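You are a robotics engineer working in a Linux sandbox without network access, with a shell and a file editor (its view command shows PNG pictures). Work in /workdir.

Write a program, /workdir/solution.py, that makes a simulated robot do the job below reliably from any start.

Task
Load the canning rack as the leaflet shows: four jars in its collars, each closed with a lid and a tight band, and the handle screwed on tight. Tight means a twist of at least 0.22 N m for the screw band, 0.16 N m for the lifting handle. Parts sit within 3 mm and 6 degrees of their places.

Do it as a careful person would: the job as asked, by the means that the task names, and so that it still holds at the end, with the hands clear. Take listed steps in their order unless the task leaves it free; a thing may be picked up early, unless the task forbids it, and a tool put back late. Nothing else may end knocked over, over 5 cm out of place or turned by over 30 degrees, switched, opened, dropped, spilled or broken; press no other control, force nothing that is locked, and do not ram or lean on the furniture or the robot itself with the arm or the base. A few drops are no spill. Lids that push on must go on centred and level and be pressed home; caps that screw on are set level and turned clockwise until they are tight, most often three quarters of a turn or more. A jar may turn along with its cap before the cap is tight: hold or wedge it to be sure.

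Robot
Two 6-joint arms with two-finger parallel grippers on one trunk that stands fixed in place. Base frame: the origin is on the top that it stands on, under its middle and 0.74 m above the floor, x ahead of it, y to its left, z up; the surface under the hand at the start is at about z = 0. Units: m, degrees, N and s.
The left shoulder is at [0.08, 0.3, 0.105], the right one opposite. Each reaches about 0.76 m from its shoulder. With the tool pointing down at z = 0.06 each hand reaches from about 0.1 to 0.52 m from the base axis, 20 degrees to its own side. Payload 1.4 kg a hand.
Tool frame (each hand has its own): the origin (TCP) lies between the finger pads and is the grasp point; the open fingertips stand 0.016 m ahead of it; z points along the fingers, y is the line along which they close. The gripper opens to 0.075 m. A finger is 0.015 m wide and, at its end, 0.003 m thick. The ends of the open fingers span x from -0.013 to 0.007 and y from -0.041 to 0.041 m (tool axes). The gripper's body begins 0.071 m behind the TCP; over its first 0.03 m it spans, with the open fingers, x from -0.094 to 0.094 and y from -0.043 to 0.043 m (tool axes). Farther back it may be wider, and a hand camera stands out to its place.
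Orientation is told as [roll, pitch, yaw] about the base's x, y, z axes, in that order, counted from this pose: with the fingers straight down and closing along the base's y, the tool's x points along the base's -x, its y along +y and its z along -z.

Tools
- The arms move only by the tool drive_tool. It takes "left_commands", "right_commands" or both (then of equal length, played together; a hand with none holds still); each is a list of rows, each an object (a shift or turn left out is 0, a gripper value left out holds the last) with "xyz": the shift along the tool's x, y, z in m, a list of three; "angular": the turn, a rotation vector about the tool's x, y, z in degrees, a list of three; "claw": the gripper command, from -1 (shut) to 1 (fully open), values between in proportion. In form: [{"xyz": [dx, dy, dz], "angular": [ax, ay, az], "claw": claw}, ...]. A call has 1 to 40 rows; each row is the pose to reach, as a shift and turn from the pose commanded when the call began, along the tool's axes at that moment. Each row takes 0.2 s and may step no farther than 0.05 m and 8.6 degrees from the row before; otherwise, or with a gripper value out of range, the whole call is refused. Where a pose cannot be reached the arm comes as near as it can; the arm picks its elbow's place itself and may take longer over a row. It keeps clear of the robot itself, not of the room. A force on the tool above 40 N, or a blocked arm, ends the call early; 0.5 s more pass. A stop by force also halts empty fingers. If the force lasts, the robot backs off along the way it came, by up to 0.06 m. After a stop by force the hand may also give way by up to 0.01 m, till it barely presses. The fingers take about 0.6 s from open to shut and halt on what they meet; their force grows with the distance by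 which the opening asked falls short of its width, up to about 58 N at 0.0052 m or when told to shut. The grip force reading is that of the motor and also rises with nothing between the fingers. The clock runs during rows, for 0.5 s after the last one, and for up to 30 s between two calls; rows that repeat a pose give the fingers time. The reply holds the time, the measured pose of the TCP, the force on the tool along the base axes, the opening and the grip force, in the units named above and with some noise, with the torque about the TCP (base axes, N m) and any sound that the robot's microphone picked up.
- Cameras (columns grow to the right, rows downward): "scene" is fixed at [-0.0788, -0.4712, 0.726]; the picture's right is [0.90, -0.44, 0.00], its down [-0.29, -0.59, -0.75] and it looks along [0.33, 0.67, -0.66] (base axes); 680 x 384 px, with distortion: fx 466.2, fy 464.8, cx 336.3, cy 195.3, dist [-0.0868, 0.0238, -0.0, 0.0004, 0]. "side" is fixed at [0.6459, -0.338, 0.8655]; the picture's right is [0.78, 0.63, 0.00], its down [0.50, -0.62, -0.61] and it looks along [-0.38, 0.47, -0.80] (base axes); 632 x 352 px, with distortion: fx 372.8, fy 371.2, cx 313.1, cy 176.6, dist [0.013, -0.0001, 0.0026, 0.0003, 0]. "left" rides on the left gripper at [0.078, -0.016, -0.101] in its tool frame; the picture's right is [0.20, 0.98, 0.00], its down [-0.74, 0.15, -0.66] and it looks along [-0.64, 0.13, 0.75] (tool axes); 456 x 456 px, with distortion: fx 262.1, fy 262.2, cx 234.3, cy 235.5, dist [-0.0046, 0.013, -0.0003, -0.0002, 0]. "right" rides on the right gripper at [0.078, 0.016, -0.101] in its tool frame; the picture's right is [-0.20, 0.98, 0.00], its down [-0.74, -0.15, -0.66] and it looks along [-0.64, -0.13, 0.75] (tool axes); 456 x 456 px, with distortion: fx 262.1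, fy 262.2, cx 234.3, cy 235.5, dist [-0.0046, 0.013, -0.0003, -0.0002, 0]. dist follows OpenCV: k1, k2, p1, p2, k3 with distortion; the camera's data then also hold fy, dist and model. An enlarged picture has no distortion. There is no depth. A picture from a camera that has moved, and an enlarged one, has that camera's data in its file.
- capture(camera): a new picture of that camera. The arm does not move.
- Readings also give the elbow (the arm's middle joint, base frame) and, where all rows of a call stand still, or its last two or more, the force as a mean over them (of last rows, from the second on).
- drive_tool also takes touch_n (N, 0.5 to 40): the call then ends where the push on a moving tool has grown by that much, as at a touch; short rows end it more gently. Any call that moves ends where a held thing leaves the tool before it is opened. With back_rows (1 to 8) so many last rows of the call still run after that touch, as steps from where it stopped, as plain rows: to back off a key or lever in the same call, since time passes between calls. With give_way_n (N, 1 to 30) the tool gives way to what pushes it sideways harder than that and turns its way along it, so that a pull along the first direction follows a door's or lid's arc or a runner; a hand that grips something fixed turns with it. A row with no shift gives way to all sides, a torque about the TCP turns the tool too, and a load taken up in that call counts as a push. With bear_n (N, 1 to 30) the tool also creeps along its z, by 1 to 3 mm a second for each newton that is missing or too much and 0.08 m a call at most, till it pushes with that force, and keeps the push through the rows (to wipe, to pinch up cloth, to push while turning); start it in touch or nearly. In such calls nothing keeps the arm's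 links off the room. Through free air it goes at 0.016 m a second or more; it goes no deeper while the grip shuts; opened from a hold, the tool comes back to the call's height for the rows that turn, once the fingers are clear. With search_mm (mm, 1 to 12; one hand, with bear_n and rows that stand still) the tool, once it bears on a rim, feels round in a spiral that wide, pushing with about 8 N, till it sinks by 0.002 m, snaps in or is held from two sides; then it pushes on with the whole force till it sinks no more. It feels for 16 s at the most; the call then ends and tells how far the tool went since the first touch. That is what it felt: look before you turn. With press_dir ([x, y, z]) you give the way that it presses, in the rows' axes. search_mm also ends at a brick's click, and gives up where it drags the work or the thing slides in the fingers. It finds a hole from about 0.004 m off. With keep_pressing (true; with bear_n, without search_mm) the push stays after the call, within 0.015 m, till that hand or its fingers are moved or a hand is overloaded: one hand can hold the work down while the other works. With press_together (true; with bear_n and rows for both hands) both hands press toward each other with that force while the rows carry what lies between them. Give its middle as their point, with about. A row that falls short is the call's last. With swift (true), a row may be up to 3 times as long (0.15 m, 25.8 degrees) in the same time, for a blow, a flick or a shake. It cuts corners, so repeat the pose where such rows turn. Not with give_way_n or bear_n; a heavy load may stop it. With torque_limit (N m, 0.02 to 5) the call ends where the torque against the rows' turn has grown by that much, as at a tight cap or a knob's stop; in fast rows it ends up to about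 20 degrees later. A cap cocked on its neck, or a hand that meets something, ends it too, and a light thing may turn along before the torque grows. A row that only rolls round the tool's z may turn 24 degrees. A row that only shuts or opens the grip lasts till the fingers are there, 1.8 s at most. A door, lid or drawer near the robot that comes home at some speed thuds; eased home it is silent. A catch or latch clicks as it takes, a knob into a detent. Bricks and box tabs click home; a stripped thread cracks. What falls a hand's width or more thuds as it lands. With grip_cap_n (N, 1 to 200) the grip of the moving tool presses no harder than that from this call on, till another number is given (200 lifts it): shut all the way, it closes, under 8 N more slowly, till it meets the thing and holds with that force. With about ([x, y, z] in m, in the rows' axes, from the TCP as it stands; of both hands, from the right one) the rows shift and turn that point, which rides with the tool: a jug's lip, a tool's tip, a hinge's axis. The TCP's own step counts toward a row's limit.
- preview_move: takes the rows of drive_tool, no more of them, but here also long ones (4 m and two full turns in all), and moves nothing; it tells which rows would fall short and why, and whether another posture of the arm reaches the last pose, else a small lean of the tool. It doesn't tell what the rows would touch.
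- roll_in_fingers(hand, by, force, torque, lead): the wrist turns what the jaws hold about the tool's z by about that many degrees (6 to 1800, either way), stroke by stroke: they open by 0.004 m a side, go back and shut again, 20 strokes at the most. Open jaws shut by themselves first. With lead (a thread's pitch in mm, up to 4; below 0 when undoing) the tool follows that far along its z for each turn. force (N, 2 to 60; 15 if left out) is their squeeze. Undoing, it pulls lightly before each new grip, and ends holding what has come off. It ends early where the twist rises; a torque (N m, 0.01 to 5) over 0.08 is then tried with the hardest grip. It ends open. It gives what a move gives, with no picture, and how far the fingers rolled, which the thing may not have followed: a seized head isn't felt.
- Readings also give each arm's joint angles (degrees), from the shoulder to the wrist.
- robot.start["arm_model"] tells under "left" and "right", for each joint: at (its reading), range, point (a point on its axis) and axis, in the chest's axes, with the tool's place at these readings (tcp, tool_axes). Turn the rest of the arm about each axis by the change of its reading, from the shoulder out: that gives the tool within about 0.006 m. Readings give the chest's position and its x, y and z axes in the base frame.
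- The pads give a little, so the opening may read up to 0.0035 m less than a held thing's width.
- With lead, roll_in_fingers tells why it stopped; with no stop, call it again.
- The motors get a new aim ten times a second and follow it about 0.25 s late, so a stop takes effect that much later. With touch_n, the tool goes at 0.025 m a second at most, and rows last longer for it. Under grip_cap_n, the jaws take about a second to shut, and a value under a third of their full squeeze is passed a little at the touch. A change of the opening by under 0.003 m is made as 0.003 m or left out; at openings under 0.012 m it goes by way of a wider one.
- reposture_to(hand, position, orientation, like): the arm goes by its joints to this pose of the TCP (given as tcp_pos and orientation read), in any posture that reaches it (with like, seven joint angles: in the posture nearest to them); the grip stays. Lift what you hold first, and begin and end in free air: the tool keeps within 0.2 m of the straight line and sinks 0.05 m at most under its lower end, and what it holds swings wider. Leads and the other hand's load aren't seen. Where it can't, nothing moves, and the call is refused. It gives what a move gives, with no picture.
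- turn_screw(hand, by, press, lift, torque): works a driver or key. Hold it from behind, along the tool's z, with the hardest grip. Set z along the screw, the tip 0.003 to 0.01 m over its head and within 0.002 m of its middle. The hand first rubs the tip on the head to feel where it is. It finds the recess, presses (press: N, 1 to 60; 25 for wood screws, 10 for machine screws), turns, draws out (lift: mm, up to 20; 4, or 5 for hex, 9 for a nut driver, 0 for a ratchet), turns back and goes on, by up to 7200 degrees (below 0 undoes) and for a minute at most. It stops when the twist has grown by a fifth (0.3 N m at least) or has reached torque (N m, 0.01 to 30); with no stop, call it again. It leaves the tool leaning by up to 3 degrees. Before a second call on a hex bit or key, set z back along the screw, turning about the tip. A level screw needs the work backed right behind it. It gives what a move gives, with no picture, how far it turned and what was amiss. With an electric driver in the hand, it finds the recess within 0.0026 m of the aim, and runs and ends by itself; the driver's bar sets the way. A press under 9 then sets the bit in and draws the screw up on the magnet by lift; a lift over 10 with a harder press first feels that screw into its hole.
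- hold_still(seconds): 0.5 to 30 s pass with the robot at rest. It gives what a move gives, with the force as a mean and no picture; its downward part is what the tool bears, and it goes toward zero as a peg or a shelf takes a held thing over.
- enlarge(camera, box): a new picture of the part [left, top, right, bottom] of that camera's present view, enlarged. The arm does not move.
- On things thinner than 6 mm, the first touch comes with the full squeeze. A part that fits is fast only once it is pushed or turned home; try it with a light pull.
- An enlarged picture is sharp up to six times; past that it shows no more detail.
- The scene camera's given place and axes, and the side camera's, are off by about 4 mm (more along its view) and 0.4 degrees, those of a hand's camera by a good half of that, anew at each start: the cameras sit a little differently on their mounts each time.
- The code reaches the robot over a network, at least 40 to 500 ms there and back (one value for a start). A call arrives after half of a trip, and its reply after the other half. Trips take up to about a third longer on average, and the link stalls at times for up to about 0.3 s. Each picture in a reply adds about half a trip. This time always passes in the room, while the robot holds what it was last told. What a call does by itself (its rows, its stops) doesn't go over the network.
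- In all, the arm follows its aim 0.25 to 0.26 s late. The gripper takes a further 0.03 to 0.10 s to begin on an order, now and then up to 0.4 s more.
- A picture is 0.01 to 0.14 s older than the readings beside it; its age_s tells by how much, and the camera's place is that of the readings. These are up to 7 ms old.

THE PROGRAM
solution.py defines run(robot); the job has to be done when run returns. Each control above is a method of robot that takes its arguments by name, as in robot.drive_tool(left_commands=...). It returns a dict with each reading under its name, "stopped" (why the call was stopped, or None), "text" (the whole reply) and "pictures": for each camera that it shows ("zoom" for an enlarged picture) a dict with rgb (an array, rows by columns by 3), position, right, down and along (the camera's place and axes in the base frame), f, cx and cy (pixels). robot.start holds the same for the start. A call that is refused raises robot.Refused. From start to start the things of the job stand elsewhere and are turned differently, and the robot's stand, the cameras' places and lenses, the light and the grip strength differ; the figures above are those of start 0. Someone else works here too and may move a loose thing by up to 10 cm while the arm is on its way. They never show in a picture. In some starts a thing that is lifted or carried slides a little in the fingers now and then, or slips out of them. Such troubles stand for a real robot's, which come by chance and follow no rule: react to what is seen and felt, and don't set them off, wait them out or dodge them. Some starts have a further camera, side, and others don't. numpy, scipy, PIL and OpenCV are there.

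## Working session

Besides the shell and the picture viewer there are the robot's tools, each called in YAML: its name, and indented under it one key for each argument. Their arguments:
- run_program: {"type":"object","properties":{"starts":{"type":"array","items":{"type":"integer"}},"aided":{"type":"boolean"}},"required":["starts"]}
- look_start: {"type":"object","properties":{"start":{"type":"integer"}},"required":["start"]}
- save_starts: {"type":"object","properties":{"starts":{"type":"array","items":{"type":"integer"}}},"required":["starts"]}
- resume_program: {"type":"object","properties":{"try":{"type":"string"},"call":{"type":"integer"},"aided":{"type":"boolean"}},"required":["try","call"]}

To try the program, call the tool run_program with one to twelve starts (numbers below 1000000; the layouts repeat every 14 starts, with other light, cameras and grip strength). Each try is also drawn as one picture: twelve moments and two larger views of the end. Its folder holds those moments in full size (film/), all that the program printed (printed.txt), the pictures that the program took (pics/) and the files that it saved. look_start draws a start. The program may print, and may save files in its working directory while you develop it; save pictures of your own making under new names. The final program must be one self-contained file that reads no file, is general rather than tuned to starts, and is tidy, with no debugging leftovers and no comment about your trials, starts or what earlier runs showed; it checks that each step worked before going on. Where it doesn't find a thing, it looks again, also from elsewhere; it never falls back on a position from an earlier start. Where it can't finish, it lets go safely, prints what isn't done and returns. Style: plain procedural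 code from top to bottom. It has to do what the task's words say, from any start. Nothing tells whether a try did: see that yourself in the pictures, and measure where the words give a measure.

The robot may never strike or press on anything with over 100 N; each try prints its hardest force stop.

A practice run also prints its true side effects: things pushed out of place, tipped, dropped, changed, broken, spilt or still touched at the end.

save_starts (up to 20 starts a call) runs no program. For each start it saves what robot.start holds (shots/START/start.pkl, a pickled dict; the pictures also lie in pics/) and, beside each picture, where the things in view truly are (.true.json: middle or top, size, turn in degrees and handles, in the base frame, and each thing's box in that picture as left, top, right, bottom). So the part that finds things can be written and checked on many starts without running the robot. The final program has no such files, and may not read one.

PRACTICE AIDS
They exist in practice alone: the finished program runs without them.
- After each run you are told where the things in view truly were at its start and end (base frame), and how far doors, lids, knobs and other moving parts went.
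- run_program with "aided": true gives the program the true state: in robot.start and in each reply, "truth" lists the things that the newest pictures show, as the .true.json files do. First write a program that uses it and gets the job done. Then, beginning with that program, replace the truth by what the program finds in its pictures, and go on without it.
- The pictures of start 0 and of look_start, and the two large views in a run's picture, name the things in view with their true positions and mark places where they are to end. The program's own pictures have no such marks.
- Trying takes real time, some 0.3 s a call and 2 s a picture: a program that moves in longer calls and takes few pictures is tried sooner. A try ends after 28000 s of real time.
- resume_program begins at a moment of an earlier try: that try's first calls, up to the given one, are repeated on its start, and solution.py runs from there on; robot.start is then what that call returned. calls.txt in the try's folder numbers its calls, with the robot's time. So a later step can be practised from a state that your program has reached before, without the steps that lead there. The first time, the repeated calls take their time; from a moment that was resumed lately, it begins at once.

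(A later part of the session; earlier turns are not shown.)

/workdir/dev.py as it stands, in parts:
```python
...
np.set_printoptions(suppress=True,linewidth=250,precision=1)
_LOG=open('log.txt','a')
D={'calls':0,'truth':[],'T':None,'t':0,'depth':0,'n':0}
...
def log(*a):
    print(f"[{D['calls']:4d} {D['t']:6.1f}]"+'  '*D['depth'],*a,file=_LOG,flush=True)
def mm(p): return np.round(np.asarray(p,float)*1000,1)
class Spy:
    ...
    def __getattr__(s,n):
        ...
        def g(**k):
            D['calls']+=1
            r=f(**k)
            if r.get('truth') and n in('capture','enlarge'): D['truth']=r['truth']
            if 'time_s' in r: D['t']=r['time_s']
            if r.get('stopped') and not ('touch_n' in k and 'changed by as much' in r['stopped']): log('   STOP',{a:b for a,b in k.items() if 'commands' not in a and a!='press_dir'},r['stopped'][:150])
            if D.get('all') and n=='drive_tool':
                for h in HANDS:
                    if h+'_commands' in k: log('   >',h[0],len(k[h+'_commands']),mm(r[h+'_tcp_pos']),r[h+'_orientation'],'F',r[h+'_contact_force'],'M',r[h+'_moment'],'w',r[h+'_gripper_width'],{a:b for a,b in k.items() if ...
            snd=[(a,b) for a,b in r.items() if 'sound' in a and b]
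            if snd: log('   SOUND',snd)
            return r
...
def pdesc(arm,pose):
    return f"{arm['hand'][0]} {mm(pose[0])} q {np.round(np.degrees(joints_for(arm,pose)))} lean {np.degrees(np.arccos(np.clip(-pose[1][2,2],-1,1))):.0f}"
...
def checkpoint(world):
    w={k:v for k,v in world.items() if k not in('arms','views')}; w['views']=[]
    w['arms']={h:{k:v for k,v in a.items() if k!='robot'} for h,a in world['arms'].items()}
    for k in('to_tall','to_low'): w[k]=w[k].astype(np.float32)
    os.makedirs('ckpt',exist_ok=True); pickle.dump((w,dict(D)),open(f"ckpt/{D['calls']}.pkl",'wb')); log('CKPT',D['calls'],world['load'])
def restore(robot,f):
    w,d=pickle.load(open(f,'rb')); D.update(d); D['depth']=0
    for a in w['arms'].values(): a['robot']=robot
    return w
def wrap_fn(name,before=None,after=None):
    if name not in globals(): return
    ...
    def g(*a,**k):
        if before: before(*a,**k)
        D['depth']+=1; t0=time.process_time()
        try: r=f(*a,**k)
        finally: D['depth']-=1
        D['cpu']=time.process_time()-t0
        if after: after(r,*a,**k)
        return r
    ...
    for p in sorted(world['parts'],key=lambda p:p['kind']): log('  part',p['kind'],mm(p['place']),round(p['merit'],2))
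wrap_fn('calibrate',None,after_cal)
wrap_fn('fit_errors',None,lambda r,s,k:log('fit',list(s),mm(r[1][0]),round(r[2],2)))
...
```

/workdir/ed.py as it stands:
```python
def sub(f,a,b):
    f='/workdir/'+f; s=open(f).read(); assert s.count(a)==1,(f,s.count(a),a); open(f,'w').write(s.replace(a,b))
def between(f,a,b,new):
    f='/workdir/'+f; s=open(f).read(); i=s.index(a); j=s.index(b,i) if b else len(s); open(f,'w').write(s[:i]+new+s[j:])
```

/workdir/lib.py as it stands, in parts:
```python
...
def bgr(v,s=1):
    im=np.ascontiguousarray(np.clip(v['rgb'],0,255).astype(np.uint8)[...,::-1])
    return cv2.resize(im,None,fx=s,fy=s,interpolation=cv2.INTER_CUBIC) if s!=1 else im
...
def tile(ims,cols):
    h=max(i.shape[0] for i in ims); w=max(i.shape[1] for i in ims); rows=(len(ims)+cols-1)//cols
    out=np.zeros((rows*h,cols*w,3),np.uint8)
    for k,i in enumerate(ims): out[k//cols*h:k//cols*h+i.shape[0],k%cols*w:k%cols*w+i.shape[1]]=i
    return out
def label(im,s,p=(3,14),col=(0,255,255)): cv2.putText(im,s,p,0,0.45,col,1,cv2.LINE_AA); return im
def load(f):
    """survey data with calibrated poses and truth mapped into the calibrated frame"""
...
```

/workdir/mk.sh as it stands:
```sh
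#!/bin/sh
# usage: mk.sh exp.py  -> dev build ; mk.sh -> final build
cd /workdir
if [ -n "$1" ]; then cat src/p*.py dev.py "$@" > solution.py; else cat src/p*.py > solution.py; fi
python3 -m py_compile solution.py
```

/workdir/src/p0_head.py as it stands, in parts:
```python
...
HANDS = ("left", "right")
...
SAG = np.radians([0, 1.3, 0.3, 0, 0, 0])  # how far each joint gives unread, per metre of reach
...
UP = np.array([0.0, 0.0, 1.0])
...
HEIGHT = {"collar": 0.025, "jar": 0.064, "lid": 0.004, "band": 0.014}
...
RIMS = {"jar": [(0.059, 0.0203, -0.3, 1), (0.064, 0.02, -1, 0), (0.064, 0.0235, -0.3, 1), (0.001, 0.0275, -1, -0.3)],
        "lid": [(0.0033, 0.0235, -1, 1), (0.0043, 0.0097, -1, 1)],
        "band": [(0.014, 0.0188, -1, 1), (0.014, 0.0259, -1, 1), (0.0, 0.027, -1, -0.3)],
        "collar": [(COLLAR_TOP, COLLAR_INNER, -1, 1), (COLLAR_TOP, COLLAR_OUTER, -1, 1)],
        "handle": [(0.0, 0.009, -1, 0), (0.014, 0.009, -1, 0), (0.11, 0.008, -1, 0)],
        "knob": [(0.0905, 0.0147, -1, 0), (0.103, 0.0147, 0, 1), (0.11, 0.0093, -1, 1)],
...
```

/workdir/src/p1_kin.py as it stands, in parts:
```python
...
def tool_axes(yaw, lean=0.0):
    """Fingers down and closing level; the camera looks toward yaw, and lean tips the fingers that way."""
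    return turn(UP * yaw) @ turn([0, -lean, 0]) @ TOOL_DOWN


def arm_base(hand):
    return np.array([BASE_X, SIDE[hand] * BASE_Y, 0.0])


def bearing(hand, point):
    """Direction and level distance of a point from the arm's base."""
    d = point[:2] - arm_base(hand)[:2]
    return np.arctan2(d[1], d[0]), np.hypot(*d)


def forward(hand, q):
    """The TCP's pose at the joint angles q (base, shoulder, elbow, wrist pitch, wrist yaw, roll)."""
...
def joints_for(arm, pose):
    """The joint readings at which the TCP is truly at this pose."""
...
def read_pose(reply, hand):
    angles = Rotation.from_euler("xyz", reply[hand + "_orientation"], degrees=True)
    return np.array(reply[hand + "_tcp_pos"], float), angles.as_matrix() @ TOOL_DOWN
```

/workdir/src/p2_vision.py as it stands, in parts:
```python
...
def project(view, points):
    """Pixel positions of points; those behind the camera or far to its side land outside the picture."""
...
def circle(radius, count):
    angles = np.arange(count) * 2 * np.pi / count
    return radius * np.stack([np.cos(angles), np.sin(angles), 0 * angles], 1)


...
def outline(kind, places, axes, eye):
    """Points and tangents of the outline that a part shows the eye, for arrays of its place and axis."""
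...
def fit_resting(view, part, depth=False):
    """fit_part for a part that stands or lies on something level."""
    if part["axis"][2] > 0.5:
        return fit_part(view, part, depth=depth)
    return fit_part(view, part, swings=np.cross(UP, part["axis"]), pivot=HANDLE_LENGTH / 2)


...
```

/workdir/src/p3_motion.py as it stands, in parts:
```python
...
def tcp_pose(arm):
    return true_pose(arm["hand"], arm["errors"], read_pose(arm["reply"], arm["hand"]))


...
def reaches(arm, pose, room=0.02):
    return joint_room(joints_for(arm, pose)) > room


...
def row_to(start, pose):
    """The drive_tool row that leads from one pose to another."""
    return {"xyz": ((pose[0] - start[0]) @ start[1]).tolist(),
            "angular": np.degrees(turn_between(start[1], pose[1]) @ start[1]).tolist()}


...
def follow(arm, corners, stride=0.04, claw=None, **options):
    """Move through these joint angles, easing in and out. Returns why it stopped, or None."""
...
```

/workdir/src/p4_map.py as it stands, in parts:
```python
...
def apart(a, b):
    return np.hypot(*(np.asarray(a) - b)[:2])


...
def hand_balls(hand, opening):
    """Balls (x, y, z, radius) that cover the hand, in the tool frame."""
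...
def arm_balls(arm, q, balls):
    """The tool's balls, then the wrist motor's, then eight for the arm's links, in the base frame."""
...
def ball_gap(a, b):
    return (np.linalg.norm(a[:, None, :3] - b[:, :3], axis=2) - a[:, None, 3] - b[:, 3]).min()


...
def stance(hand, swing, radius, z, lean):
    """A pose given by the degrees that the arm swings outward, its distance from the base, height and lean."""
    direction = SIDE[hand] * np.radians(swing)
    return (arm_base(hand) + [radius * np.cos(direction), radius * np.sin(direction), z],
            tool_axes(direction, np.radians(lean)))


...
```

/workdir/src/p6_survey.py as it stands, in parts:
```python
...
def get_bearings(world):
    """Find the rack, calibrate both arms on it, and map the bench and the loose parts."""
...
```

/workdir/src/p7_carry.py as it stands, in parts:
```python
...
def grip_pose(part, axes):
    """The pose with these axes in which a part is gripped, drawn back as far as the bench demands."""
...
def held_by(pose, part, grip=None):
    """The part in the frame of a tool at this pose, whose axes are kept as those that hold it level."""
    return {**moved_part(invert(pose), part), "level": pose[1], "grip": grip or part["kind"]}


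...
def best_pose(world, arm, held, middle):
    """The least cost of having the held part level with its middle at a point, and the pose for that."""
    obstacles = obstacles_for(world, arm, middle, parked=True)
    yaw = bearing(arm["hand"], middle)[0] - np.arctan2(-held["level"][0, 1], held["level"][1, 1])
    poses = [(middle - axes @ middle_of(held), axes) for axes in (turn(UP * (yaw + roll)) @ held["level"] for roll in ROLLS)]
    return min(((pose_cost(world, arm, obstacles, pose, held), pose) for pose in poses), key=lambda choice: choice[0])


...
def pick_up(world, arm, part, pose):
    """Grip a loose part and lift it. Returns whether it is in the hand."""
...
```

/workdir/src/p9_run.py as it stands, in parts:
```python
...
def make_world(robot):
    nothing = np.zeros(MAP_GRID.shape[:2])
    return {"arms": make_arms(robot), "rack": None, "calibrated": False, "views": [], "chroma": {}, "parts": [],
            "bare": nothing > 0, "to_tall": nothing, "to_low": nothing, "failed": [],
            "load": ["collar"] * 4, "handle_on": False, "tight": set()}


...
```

```bash
cd /workdir && python3 - <<'EOF'
from ed import *
sub('dev.py',"""            if D.get('all') and n=='drive_tool':
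                for h in HANDS:
                    if h+'_commands' in k: log('   >',h[0],len(k[h+'_commands']),mm(r[h+'_tcp_pos']),r[h+'_orientation'],'F',r[h+'_contact_force'],'M',r[h+'_moment'],'w',r[h+'_gripper_width'],{a:b for a,b in k.items() if 'commands' not in a and a!='press_dir'},(r['stopped'] or '')[:90])
""","""            if n=='drive_tool':
                for h in HANDS:
                    if h+'_commands' in k:
                        p=tcp_pose({**D_ARMS[h],'reply':r}) if h in D_ARMS else read_pose(r,h)
                        head=r['text'].split('time_s')[0].replace('\\n',' ')
                        print(f"[{D['calls']:4d} {D['t']:6.1f}]",h[0],len(k[h+'_commands']),mm(k[h+'_commands'][-1].get('xyz',[0,0,0])),'->',mm(p[0]),r[h+'_orientation'],'F',r[h+'_contact_force'],'M',r[h+'_moment'],'w',r[h+'_gripper_width'],{a:b for a,b in k.items() if 'commands' not in a and a!='press_dir'},head[:400],file=_ALL,flush=True)
""")
sub('dev.py',"_LOG=open('log.txt','a')","_LOG=open('log.txt','a'); _ALL=open('all.txt','a'); D_ARMS={}")
sub('dev.py',"    for a in w['arms'].values(): a['robot']=robot\n","    for a in w['arms'].values(): a['robot']=robot\n    D_ARMS.update(w['arms'])\n")
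sub('dev.py',"wrap_fn('calibrate',None,after_cal)","wrap_fn('make_arms',None,lambda r,*a:D_ARMS.update(r))\nwrap_fn('calibrate',None,after_cal)")
EOF
cp exp.py exp_full.py
cat > exp.py <<'EOF'
def main(robot):
    world=make_world(robot)
    rack=[t for t in robot.start['truth'] if t['name']=='canning rack'][0]['centre']
    if rack[0]>0.33:
        arm=world['arms']['right']; out=[]
        follow(arm,[joints_for(arm,stance('right',0,0.2,0.12,0))])
        now=read_pose(arm['reply'],'right'); rng=np.random.default_rng(0)
        for i in range(500):
            sw=rng.choice([-90,-60,-30,0,40,80]); r=rng.uniform(0.08,0.17); z=rng.choice([0.0165,0.036,0.045,0.08,0.12]); lean=rng.choice([0,0,10,-10,20]); roll=rng.uniform(-100,100)
            p=stance('right',sw,r,z,0); d=bearing('right',p[0])[0]; pose=(p[0],tool_axes(d+np.radians(roll),np.radians(lean)))
            if not reaches(arm,pose,0.05): continue
            qs=[joints_for(arm,stance('right',sw*f,0.2,0.12,0)) for f in (0.33,0.66,1)]+[joints_for(arm,(stance('right',sw,0.2,0.12,0)[0],pose[1])),joints_for(arm,pose)]
            try: t=robot.preview_move(right_commands=[row_to(now,forward('right',q)) for q in qs])
            except robot.Refused as e: log('refused',e); continue
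            out.append((pose,qs[-1],t['text']))
            if i<12: log(sw,round(r,3),z,lean,round(roll),t['text'][:500],list(t.keys()))
        pickle.dump(out,open('prev.pkl','wb'))
    else:
        get_bearings(world)
        part=min((p for p in world['parts'] if p['kind']=='jar'),key=lambda p:apart(p['place'],[0.465,0.02,0]))
        checkpoint(world)
        arm=world['arms']['left']
        cost,pose=best_pose(world,arm,held_by(grip_pose(part,tool_axes(0,np.radians(10))),part),part['place'])
        log(cost,pdesc(arm,pose))
        pick_up(world,arm,part,pose)
EOF
./mk.sh exp.py
```

```text
(no output)
```

run_program:
  starts: [6,7]
  aided: true

```text
start 6: the program ran to its end; ended at 27 s after 403 calls; force stops 0; side effects: none; picture: runs/037_start6/film.png
truly, at the start (base frame, m): canning rack middle [0.347, 0.112, 0.012], turned -89.0 degrees; currant jelly jar middle [0.203, 0.251, 0.032], turned 93.0 degrees; sealing lid middle [0.247, 0.426, 0.026], turned -80.0 degrees; currant jelly jar middle [0.122, 0.082, 0.032], turned 41.0 degrees; sealing lid middle [0.261, 0.343, 0.026], turned -80.0 degrees; currant jelly jar middle [0.139, -0.058, 0.032], turned -115.0 degrees; sealing lid middle [0.278, -0.165, 0.026], turned -102.0 degrees; currant jelly jar middle [0.215, 0.038, 0.032], turned -93.0 degrees; sealing lid middle [0.261, -0.247, 0.026], turned -102.0 degrees; lifting handle middle [0.457, -0.243, 0.012], turned -3.0 degrees; screw band middle [0.16, 0.548, 0.007], turned -120.0 degrees; screw band middle [0.352, 0.347, 0.007], turned 60.0 degrees; screw band middle [0.403, -0.163, 0.007], turned -52.0 degrees; screw band middle [0.065, -0.166, 0.007], turned 0.0 degrees; lid stand middle [0.27, -0.206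, 0.012], turned -102.0 degrees; handle stand middle [0.44, -0.065, 0.011], turned -90.0 degrees
truly, at the end (base frame, m): canning rack middle [0.347, 0.112, 0.012], turned -89.0 degrees; currant jelly jar middle [0.203, 0.251, 0.032], turned 93.0 degrees; sealing lid middle [0.247, 0.426, 0.026], turned -80.0 degrees; currant jelly jar middle [0.122, 0.082, 0.032], turned 41.0 degrees; sealing lid middle [0.261, 0.343, 0.026], turned -80.0 degrees; currant jelly jar middle [0.139, -0.058, 0.032], turned -115.0 degrees; sealing lid middle [0.278, -0.165, 0.026], turned -102.0 degrees; currant jelly jar middle [0.215, 0.038, 0.032], turned -93.0 degrees; sealing lid middle [0.261, -0.247, 0.026], turned -102.0 degrees; lifting handle middle [0.457, -0.243, 0.012], turned -3.0 degrees; screw band middle [0.16, 0.548, 0.007], turned -120.0 degrees; screw band middle [0.352, 0.347, 0.007], turned 60.0 degrees; screw band middle [0.403, -0.163, 0.007], turned -52.0 degrees; screw band middle [0.065, -0.166, 0.007], turned 0.0 degrees; lid stand middle [0.27, -0.206, 0.012], turned -102.0 degrees; lid stand middle [0.254, 0.384, 0.012], turned -80.0 degrees

start 7: the program ran to its end; ended at 139 s after 82 calls; force stops 0; side effects: none; picture: runs/037_start7/film.png
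truly, at the start (base frame, m): canning rack middle [0.315, 0.121, 0.012], turned -91.0 degrees; currant jelly jar middle [0.3, 0.281, 0.032], turned -11.0 degrees; sealing lid middle [0.267, 0.481, 0.026], turned -85.0 degrees; currant jelly jar middle [0.391, 0.355, 0.032], turned 49.0 degrees; sealing lid middle [0.274, 0.397, 0.026], turned -85.0 degrees; currant jelly jar middle [0.133, 0.189, 0.032], turned 107.0 degrees; sealing lid middle [0.316, -0.213, 0.026], turned -113.0 degrees; currant jelly jar middle [0.46, 0.023, 0.032], turned -144.0 degrees; sealing lid middle [0.283, -0.291, 0.026], turned -113.0 degrees; lifting handle middle [0.179, -0.195, 0.012], turned -137.0 degrees; screw band middle [0.382, 0.471, 0.007], turned -113.0 degrees; screw band middle [0.172, 0.313, 0.007], turned 96.0 degrees; screw band middle [0.346, -0.058, 0.007], turned -89.0 degrees; screw band middle [0.46, -0.152, 0.007], turned -4.0 degrees; lid stand middle [0.299, -0.252, 0.012], turned -113.0 degrees; enamel canning pot middle [0.585, -0.4, 0.083], turned -90.0 degrees
truly, at the end (base frame, m): canning rack middle [0.315, 0.121, 0.012], turned -91.0 degrees; currant jelly jar middle [0.3, 0.281, 0.032], turned -11.0 degrees; sealing lid middle [0.267, 0.481, 0.026], turned -85.0 degrees; currant jelly jar middle [0.391, 0.355, 0.032], turned 49.0 degrees; sealing lid middle [0.274, 0.397, 0.026], turned -85.0 degrees; currant jelly jar middle [0.133, 0.189, 0.032], turned 107.0 degrees; sealing lid middle [0.316, -0.213, 0.026], turned -113.0 degrees; currant jelly jar middle [0.46, 0.023, 0.032], turned -144.0 degrees; sealing lid middle [0.283, -0.291, 0.026], turned -113.0 degrees; lifting handle middle [0.179, -0.195, 0.012], turned -137.0 degrees; screw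 band middle [0.382, 0.471, 0.007], turned -113.0 degrees; screw band middle [0.172, 0.313, 0.007], turned 96.0 degrees; screw band middle [0.346, -0.058, 0.007], turned -89.0 degrees; screw band middle [0.46, -0.152, 0.007], turned -4.0 degrees; handle stand middle [0.44, -0.065, 0.011], turned -90.0 degrees; lid stand middle [0.299, -0.252, 0.012], turned -113.0 degrees
```

```bash
cd /workdir; cut -c1-520 runs/037_start6/log.txt | head -7; tail -5 runs/037_start7/log.txt | cut -c1-200; tail -3 runs/037_start7/all.txt | cut -c1-300; python3 - <<'EOF'
from lib import *
import re,collections
O=pickle.load(open('runs/037_start6/prev.pkl','rb'))
c=collections.Counter(re.sub(r'[-\d.]+','#',t)[:330] for _,_,t in O)
for k,v in c.most_common(8): print(v,k)
EOF
```

```text
[   2    1.6] 80 0.104 0.08 0 -97 right hand would fall short: row 5 (row 5: the arm would meet the robot's body; short by 0.019 m and 0.0 degrees; no clear posture reaches the last pose from here) ['stopped', 'text', 'right hand would fall short', 'truth', 'pictures']
[   3    1.6] -90 0.153 0.08 20 21 right hand would fall short: row 5 (row 5: the arm would meet the robot's body; short by 0.018 m and 0.0 degrees; no clear posture reaches the last pose from here; it does with the tool turned by [-14.0, -5.0, 0.0] degrees about the base axes) ['stopped', 'text', 'right hand would fall short', 'truth', 'pictures']
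[   4    1.6] 80 0.129 0.08 10 63 every row is in reach ['stopped', 'text', 'every row is in reach', 'truth', 'pictures']
[   5    1.6] 40 0.096 0.08 0 8 right hand would fall short: row 5 (row 5: the arm would meet the robot's body; short by 0.028 m and 0.0 degrees; no clear posture reaches the last pose from here; it does with the tool turned by [-7.0, 29.0, 0.0] degrees about the base axes) ['stopped', 'text', 'right hand would fall short', 'truth', 'pictures']
[   6    1.6] 80 0.107 0.045 10 -94 right hand would fall short: row 5 (row 5: the arm would meet the robot's body; short by 0.05 m and 0.0 degrees; no clear posture reaches the last pose from here) ['stopped', 'text', 'right hand would fall short', 'truth', 'pictures']
[   7    1.6] -90 0.14 0.0165 10 23 right hand would fall short: row 5 (row 5: the arm would meet the robot's body; short by 0.051 m and 0.0 degrees; no clear posture reaches the last pose from here; it does with the tool turned by [-28.0, 11.0, 4.0] degrees about the base axes) ['stopped', 'text', 'right hand would fall short', 'truth', 'pictures']
[   8    1.6] 0 0.115 0.045 20 96 right hand would fall short: row 5 (row 5: the arm would meet the robot's body; short by 0.018 m and 0.0 degrees; no clear posture reaches the last pose from here; it does with the tool turned by [-2.0, 14.0, 5.0] degrees about the base axes) ['stopped', 'text', 'right hand would fall short', 'truth', 'pictures']
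[  79  128.4]   part lid [ 288.4 -294.    24. ] 0.75
[  79  128.4] CKPT 79 ['collar', 'collar', 'collar', 'collar']
[  79  128.4] inf l [465.4  19.9  44.9] q [-36.  60.  32.  95.   9. 108.] lean 10
[  82  138.5] pick_up False l [291.1 144.5 133.8] q [-36.   2.  99.  86.   9. 108.] lean 10 F [-1.2, 0.9, -2.4] M [0.01, -0.01, 0.0] w 0.075 g 0.1
[  82  138.5] END
[  78  128.4] r 8 [-73.3 158.9 -16.6] -> [ 300.7 -442.3  200.7] [1.6, -18.6, -30.3] F [-3.0, -0.1, -2.6] M [-0.01, 0.02, 0.04] w 0.075 {} 
[  80  131.5] r 8 [146.9 -87.6 -21.1] -> [ 127.1 -445.6  170.3] [1.3, -9.4, -65.7] F [0.6, -0.9, 1.9] M [0.01, -0.04, 0.04] w 0.075 {} 
[  81  138.5] l 31 [ 268.6 -230.4   -0.7] -> [291.1 144.5 133.8] [-4.2, -10.4, -142.7] F [-1.2, 0.9, -2.4] M [0.01, -0.01, 0.0] w 0.075 {} 
229 every row is in reach
99 right hand would fall short: row # (row #: the arm would meet the robot's body; short by # m and # degrees; no clear posture reaches the last pose from here; it does with the tool turned by [#, #, #] degrees about the base axes)
65 right hand would fall short: row # (row #: the arm would meet the robot's body; short by # m and # degrees; no clear posture reaches the last pose from here)
2 right hand would fall short: row #, # (row #: the arm would meet the robot's body; short by # m and # degrees; no clear posture reaches the last pose from here)
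2 right hand would fall short: row # (row #: the arm would meet the robot's body; short by # m and # degrees; another posture of the arm reaches the last pose)
1 right hand would fall short: row #, # (row #: joint # at its end (# is at the shoulder); short by # m and # degrees; another posture of the arm reaches the last pose)
1 right hand would fall short: row #, # (row #: the arm would meet the robot's body; short by # m and # degrees; no clear posture reaches the last pose from here; it does with the tool turned by [#, #, #] degrees about the base axes)
1 right hand would fall short: row #, # (row #: joint #, # at its end (# is at the shoulder); short by # m and # degrees; no clear posture reaches the last pose from here)
```

```bash
cd /workdir && cat > t50.py <<'EOF'
from lib import *
import re
O=pickle.load(open('runs/037_start6/prev.pkl','rb'))
arm={'hand':'right','errors':np.zeros(17)}
rows=[]
for pose,q,t in O:
    if 'joint' in t or ', ' in t.split('(')[0]: continue
    m=re.search(r'short by ([\d.]+) m',t); s=float(m.group(1)) if m else 0
    P=forward('right',q)
    B=hand_balls('right',0.075); W=np.c_[P[0]+B[:,:3]@P[1].T,B[:,3]]
    ab=arm_balls(arm,q-SAG*bearing('right',P[0])[1],B)
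    d=W[:,:3]-arm_base('right')
    rows.append((s,ball_gap(ab[:-9],ab[-4:]),bearing('right',P[0])[1],np.degrees(bearing('right',P[0])[0]),P[0][2],*np.degrees(q),d,B[:,3]))
s=np.array([r[0] for r in rows]); g=np.array([r[1] for r in rows])
print('bad',(s>0).sum(),'of',len(s))
print('links gap: bad max',np.sort(g[s>0])[-5:],' good min',np.sort(g[s==0])[:5])
# capsule on base axis
best=[]
for h in np.arange(0.0,0.2,0.01):
  for off in (0,0.01,0.02):
   for ox in (-0.01,0,0.01):
    f=[]
    for r in rows:
        d,rad=r[-2:]; sw=np.radians(r[5]); c=np.array([off*np.cos(sw)+ox,off*np.sin(sw)])
        f.append((np.hypot(np.linalg.norm(d[:,:2]-c,axis=1),np.maximum(d[:,2]-h,0))-rad).min())
    f=np.array(f); e=min(((((f<t)!=(s>0)).sum(),t) for t in np.arange(0,0.15,0.001))); best.append((e,h,off,ox))
best.sort(); print(best[:6])
for r in sorted(rows,key=lambda r:(round(r[4],2),r[2])):
    if r[0]>0 and r[2]>0.13 or r[0]==0 and r[2]<0.112: print(f"short {r[0]*1000:3.0f} gap {r[1]*1000:4.0f} r {r[2]*1000:.0f} sw {r[3]:4.0f} z {r[4]*1000:.0f} q {np.round(r[5:11])}")
EOF
python3 t50.py | head -90
```

```text
bad 164 of 395
links gap: bad max [0.03  0.03  0.036 0.038 0.044]  good min [-0.014 -0.008 -0.007 -0.006 -0.006]
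[((np.int64(47), np.float64(0.061)), np.float64(0.11), 0.01, -0.01), ((np.int64(48), np.float64(0.069)), np.float64(0.11), 0, -0.01), ((np.int64(48), np.float64(0.07100000000000001)), np.float64(0.1), 0, -0.01), ((np.int64(51), np.float64(0.037)), np.float64(0.14), 0.02, 0), ((np.int64(51), np.float64(0.05)), np.float64(0.12), 0.01, 0), ((np.int64(51), np.float64(0.051000000000000004)), np.float64(0.12), 0.02, -0.01)]
short  28 gap   18 r 131 sw   60 z 17 q [ 84. -15. 146.  56.   7. -47.]
short  36 gap  -24 r 131 sw    0 z 17 q [  7. -18. 145.  53.  -0. -21.]
short  31 gap  -19 r 133 sw  -40 z 17 q [-32. -18. 145.  53.  -0. -24.]
short  38 gap  -27 r 134 sw   30 z 17 q [ 35. -17. 144.  53.  -0. -17.]
short  39 gap    6 r 135 sw  -80 z 17 q [-73. -28. 149.  61.  20.  96.]
short  36 gap  -24 r 138 sw  -40 z 17 q [-35. -16. 143.  52.  -0. -16.]
short  21 gap  -17 r 139 sw   60 z 17 q [ 59. -15. 143.  52.  -0.   5.]
short  51 gap  -36 r 141 sw   90 z 17 q [ 92. -27. 149.  48.  -4. -21.]
short   6 gap    2 r 142 sw  -40 z 17 q [-31.  -5. 137.  57.   3. -19.]
short  41 gap  -29 r 145 sw  -40 z 17 q [-41. -25. 148.  47.   1.   6.]
short  31 gap   20 r 146 sw  -80 z 17 q [-107.  -19.  148.   55.   -9.   67.]
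short  19 gap   26 r 155 sw  -80 z 17 q [-75. -23. 147.  55. -10. -83.]
short   5 gap   27 r 156 sw   60 z 17 q [ 65. -23. 147.  55. -10. -84.]
short  36 gap  -22 r 158 sw   60 z 17 q [ 60. -22. 146.  45.   0.   3.]
short   5 gap   -2 r 161 sw  -40 z 17 q [-40. -10. 139.  51.  -0.   2.]
short   5 gap   44 r 166 sw   90 z 17 q [103. -15. 142.  52.  -0. -57.]
short   6 gap   36 r 167 sw  -80 z 17 q [-85. -19. 144.  56. -20. -95.]
short  10 gap   38 r 168 sw   90 z 17 q [ 95. -22. 146.  52.  20.  78.]
short   0 gap    8 r 102 sw   -0 z 36 q [-12. -29. 146.  62.  -0.  28.]
short  41 gap   -1 r 130 sw   90 z 36 q [ 72. -28. 146.  62.  -0.  67.]
short  35 gap  -21 r 131 sw  -40 z 36 q [-37. -19. 141.  58.  -0.  -8.]
short  24 gap  -24 r 131 sw   60 z 36 q [ 59. -31. 146.  55.   2.  10.]
short  28 gap  -15 r 132 sw  -80 z 36 q [-74. -20. 141.  58.  -0. -19.]
short  21 gap  -22 r 135 sw  -80 z 37 q [-81. -30. 146.  54.   2.  10.]
short  25 gap  -14 r 139 sw  -80 z 37 q [-76. -17. 140.  58.  -0. -13.]
short  24 gap  -13 r 141 sw  -40 z 37 q [-36. -17. 139.  57.  -0. -12.]
short  27 gap    8 r 142 sw   90 z 37 q [ 84. -29. 145.  62. -20. -85.]
short  22 gap   14 r 146 sw   90 z 37 q [ 73. -26. 145.  61.  -0.  78.]
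short  38 gap  -30 r 149 sw   30 z 37 q [ 31. -26. 144.  52.  -2.  -9.]
short  12 gap   19 r 151 sw  -80 z 37 q [-85. -26. 144.  58.   9.  69.]
short  11 gap   29 r 154 sw   90 z 37 q [104. -19. 141.  58.  -0. -56.]
short  30 gap  -23 r 155 sw  -80 z 37 q [-79. -24. 143.  51.  -3. -16.]
short   4 gap   30 r 156 sw  -80 z 37 q [-94. -19. 141.  58.  -0.  57.]
short   9 gap   14 r 130 sw  -80 z 45 q [-62. -14. 137.  64.   5. -33.]
short  18 gap  -13 r 132 sw  -40 z 46 q [-37. -31. 144.  58.  -5. -31.]
short  31 gap    8 r 134 sw   90 z 45 q [ 74. -25. 142.  63.  -0.  55.]
short  26 gap    3 r 136 sw  -80 z 46 q [-86. -30. 144.  65.  10.  80.]
short   6 gap   28 r 140 sw  -80 z 46 q [-84. -29. 143.  58.   6.  36.]
short  24 gap    9 r 141 sw   90 z 46 q [ 85. -29. 143.  62.   9.  67.]
short   4 gap   17 r 142 sw  -80 z 46 q [-76. -38. 147.  55.  13.  39.]
short  13 gap   15 r 144 sw  -80 z 46 q [-64. -24. 141.  62.  -0. -62.]
short  37 gap  -29 r 147 sw   30 z 46 q [ 27. -37. 147.  52. -10. -28.]
short  21 gap  -17 r 148 sw   30 z 46 q [ 30. -27. 142.  54.   1.   4.]
short   8 gap   15 r 150 sw  -80 z 46 q [-74. -27. 142.  65.  20.  90.]
short   8 gap   21 r 152 sw  -80 z 46 q [-105.  -19.  141.   62.   -9.   64.]
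short   4 gap   20 r 154 sw  -80 z 46 q [-85. -26. 141.  62.  10.  78.]
short   7 gap   28 r 155 sw   90 z 46 q [104. -20. 139.  61.  -0. -59.]
short  36 gap  -28 r 161 sw   60 z 46 q [ 58. -34. 146.  49.  -8. -22.]
short  24 gap  -17 r 170 sw  -80 z 46 q [-82. -31. 145.  48.  -9. -25.]
short   0 gap  -14 r 90 sw   60 z 80 q [ 54. -32. 138.  74.  -0.  12.]
short   0 gap    1 r 101 sw  -80 z 80 q [-59. -22. 135.  76.   5. -29.]
short   0 gap   -3 r 104 sw   60 z 80 q [ 73. -30. 137.  73.  -0. -31.]
short   0 gap    5 r 110 sw  -40 z 80 q [-35. -38. 139.  71.  -6. -40.]
short   6 gap   -3 r 144 sw   -0 z 81 q [ -3. -38. 140.  62. -11. -33.]
short   7 gap   -5 r 148 sw   60 z 81 q [ 62. -28. 135.  63.  -3. -16.]
short  12 gap   -7 r 148 sw  -40 z 81 q [-39. -28. 135.  63.  -1.  -7.]
short  18 gap  -10 r 153 sw   90 z 81 q [ 88. -37. 139.  59.  -8. -22.]
short  22 gap  -14 r 156 sw   -0 z 81 q [ -0. -37. 139.  57.  -1.  -3.]
short  21 gap  -13 r 158 sw   90 z 81 q [ 90. -36. 139.  57.  -1.  -2.]
short   0 gap   -8 r 92 sw   30 z 120 q [ 31. -31. 128.  83.  -0.  -3.]
short   0 gap    1 r 94 sw  -40 z 120 q [-28. -32. 129.  83.  -0. -27.]
short   0 gap   -2 r 94 sw   60 z 120 q [ 69. -31. 128.  83.  -0. -20.]
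short   0 gap    2 r 94 sw  -80 z 120 q [-83. -30. 128.  82.  -0.   6.]
short   0 gap   -5 r 100 sw   90 z 120 q [ 93. -29. 127.  82.  -0.  -7.]
short   0 gap    5 r 100 sw   60 z 120 q [ 47. -31. 128.  83.  -0.  30.]
short   0 gap   -6 r 105 sw    0 z 120 q [  0. -38. 130.  78.  -0.  -1.]
short   0 gap   -4 r 106 sw   -0 z 120 q [-21. -35. 130.  85.  -0.  61.]
short   0 gap   -2 r 108 sw  -80 z 120 q [-61. -33. 129.  84.  -0. -53.]
short   0 gap    3 r 111 sw   30 z 120 q [ 47. -31. 128.  83.  -0. -47.]
short   0 gap   18 r 111 sw   -0 z 120 q [-11. -28. 127.  81.  -0.  28.]
```

```bash
cd /workdir && cat >> t50.py <<'EOF'
print('=====')
from itertools import product
best=[]
Ds=np.array([r[-2] for r in rows]); rad=rows[0][-1]
bad=s>0
for h,py,pr,ox in product(np.arange(0.0,0.16,0.02),np.arange(0,0.11,0.01),(0,),(-0.02,-0.01,0,0.01)):
    f=np.min([(np.hypot(np.linalg.norm(Ds[...,:2]-[ox,sy*py],axis=2),np.maximum(Ds[...,2]-h,0))-rad).min(1) for sy in(-1,0,1)],0)
    for t1 in (-0.008,-0.004,0,0.004):
        e=min(((((f<t)|(g<t1))!=bad).sum(),t) for t in np.arange(0,0.1,0.002)); best.append((e,h,py,ox,t1))
best.sort(); print(*best[:8],sep='\n')
(e,t),h,py,ox,t1=best[0]
f=np.min([(np.hypot(np.linalg.norm(Ds[...,:2]-[ox,sy*py],axis=2),np.maximum(Ds[...,2]-h,0))-rad).min(1) for sy in(-1,0,1)],0)
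for r,ff in zip(rows,f):
    if ((ff<t)|(r[1]<t1))!=(r[0]>0): print(f"short {r[0]*1000:3.0f} gap {r[1]*1000:4.0f} box {(ff-t)*1000:4.0f} r {r[2]*1000:.0f} sw {r[3]:4.0f} z {r[4]*1000:.0f} q {np.round(r[5:11])}")
EOF
python3 t50.py | sed -n '/=====/,$p'
```

```text
=====
((np.int64(18), np.float64(0.056)), np.float64(0.0), np.float64(0.07), 0, -0.008)
((np.int64(18), np.float64(0.06)), np.float64(0.0), np.float64(0.07), -0.01, -0.008)
((np.int64(19), np.float64(0.04)), np.float64(0.02), np.float64(0.08), 0, -0.008)
((np.int64(19), np.float64(0.04)), np.float64(0.02), np.float64(0.08), 0.01, -0.008)
((np.int64(19), np.float64(0.068)), np.float64(0.0), np.float64(0.06), -0.01, -0.008)
((np.int64(20), np.float64(0.032)), np.float64(0.02), np.float64(0.09), 0.01, -0.008)
((np.int64(20), np.float64(0.036000000000000004)), np.float64(0.02), np.float64(0.09), 0, -0.008)
((np.int64(20), np.float64(0.048)), np.float64(0.0), np.float64(0.08), 0, -0.008)
short   5 gap   -4 box    5 r 124 sw   30 z 36 q [ 59. -24. 146.  63.   8. -57.]
short   4 gap    2 box   18 r 125 sw   30 z 45 q [ 35. -33. 145.  62.  -8. -51.]
short   7 gap   -5 box   40 r 148 sw   60 z 81 q [ 62. -28. 135.  63.  -3. -16.]
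short   3 gap   -1 box   68 r 88 sw   -0 z 120 q [-11. -33. 129.  84.  -0.  23.]
short   0 gap  -14 box   18 r 90 sw   60 z 80 q [ 54. -32. 138.  74.  -0.  12.]
short   8 gap   -1 box   23 r 124 sw    0 z 17 q [ 20. -30. 152.  59.  -0. -74.]
short   6 gap    4 box   19 r 118 sw   30 z 17 q [  3. -19. 148.  58.  -8.  48.]
short  13 gap   -4 box   17 r 103 sw    0 z 36 q [ 15. -30. 147.  63.  -0. -37.]
short   0 gap   33 box   -6 r 140 sw  -80 z 36 q [-92.  -8. 135.  62.  -4.  23.]
short   5 gap   -3 box   48 r 106 sw   90 z 120 q [ 97. -38. 130.  83.  -9. -63.]
short  22 gap   -2 box    5 r 102 sw  -40 z 17 q [-13. -21. 149.  59.   6. -40.]
short   6 gap   -3 box   84 r 144 sw   -0 z 81 q [ -3. -38. 140.  62. -11. -33.]
short   6 gap    2 box   53 r 142 sw  -40 z 17 q [-31.  -5. 137.  57.   3. -19.]
short  12 gap   -7 box   68 r 148 sw  -40 z 81 q [-39. -28. 135.  63.  -1.  -7.]
short   0 gap   21 box   -3 r 124 sw  -40 z 17 q [-54. -10. 142.  57.  -4.  24.]
short   0 gap    4 box   -6 r 138 sw   90 z 37 q [100. -19. 141.  58.  -0. -32.]
short   4 gap   17 box    3 r 142 sw  -80 z 46 q [-76. -38. 147.  55.  13.  39.]
short   5 gap   -2 box   52 r 161 sw  -40 z 17 q [-40. -10. 139.  51.  -0.   2.]
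```

```bash
cd /workdir && cat >> lib.py <<'EOF'
def fit_views(kind,dirs,held=None):
    out=[]
    for d in dirs:
        for f in sorted(glob.glob(f'/workdir/runs/{d}/views/*_fit.pkl')):
            v=pickle.load(open(f,'rb'))
            if v['part']['kind']!=kind: continue
            v['rgb']=v['rgb'].astype(np.float32); v['name']=f.split('/')[3][4:]+':'+f.split('/')[-1][:4].lstrip('0')
            inhand=v['guess']['place'][2]>0.075
            if held is not None and inhand!=held: continue
            nm={'jar':'currant jelly jar','lid':'sealing lid','band':'screw band'}.get(kind)
            c=[t for t in v['truth'] if t['name']==nm]
            if c and v['T']:
                for t in c: t['c']=v['T'][0]+v['T'][1]@np.array(t['centre'])
                v['it']=min(c,key=lambda t:np.linalg.norm(t['c']-v['guess']['place']-UP*HEIGHT[kind]/2))
            out.append(v)
    return out
def show(v,p,size=420,col=(0,255,0),im=None,txt=None):
    s=size/v['rgb'].shape[0]
    if im is None: im=cv2.resize(bgr(v),None,fx=s,fy=s,interpolation=cv2.INTER_CUBIC)
    if p is not None:
        pts,_=outline(p['kind'],p['place'],p['axis'],v['pose'][0])
        for u in (project(v,pts)+0.5)*s-0.5: cv2.circle(im,tuple(int(x*16) for x in u),20,col,-1,cv2.LINE_AA,4)
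    return label(im,txt if txt is not None else f"{v.get('name','')} {p.get('score',0) if p else 0:.2f}")
R36=['030_start3','030_start5','036_start6','036_start7','036_start9','036_start11']
EOF
cat > t51.py <<'EOF'
from lib import *
V=fit_views('collar',R36); V=[v for v in V if not v['name'].startswith('start7')]+[v for v in V if v['name'].startswith('start7')][:6]
print(len(V))
for top in (0.0245,0.0235):
  for ri,ro in ((.0293,.032),(.029,.0315),(.0288,.031),(.0285,.031),(.0288,.0307),(.0285,.0305),(.029,.031)):
    RIMS['collar']=[(top,ri,-1,1),(top,ro,-1,1)]
    print(top,ri,ro,np.round(np.mean([fit_resting(v,v['guess'])['score'] for v in V[::2]]),3))
EOF
python3 t51.py
cat > t52.py <<'EOF'
from lib import *
V=fit_views('jar',R36,True); V=[v for v in V if v['part']['score']<0.3][:9]+[v for v in V if v['part']['score']>0.3][:3]
print([(v['name'],round(v['part']['score'],2)) for v in fit_views('jar',R36,True)])
cv2.imwrite('tmp/a.png',tile([show(v,v['part'],340) for v in V],4))
EOF
python3 t52.py
```

```text
29
[('start3:93', np.float64(0.3)), ('start3:117', np.float64(0.34)), ('start3:142', np.float64(0.34)), ('start3:205', np.float64(0.27)), ('start5:97', np.float64(0.29)), ('start5:125', np.float64(0.3)), ('start5:157', np.float64(0.33)), ('start5:202', np.float64(0.36)), ('start6:96', np.float64(0.42)), ('start6:115', np.float64(0.42)), ('start6:137', np.float64(0.42)), ('start6:161', np.float64(0.39)), ('start7:97', np.float64(0.38)), ('start7:118', np.float64(0.35)), ('start7:804', np.float64(0.2)), ('start7:832', np.float64(0.38)), ('start9:91', np.float64(0.39)), ('start9:116', np.float64(0.44)), ('start9:137', np.float64(0.29)), ('start9:162', np.float64(0.25)), ('start9:178', np.float64(0.26)), ('start9:193', np.float64(0.25)), ('start9:209', np.float64(0.33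)), ('start11:95', np.float64(0.39)), ('start11:122', np.float64(0.43)), ('start11:147', np.float64(0.34)), ('start11:172', np.float64(0.45))]Traceback (most recent call last):
  File "/workdir/t51.py", line 7, in <module>
    print(top,ri,ro,np.round(np.mean([fit_resting(v,v['guess'])['score'] for v in V[::2]]),3))
                                      ~~~~~~~~~~~^^^^^^^^^^^^^^
  File "<string>", line 299, in fit_resting
  File "<string>", line 291, in fit_part
  File "<string>", line 269, in climb
  File "<string>", line 291, in <lambda>
  File "<string>", line 258, in outline_score
  File "<string>", line 241, in hand_mask
KeyError: 'held'
```

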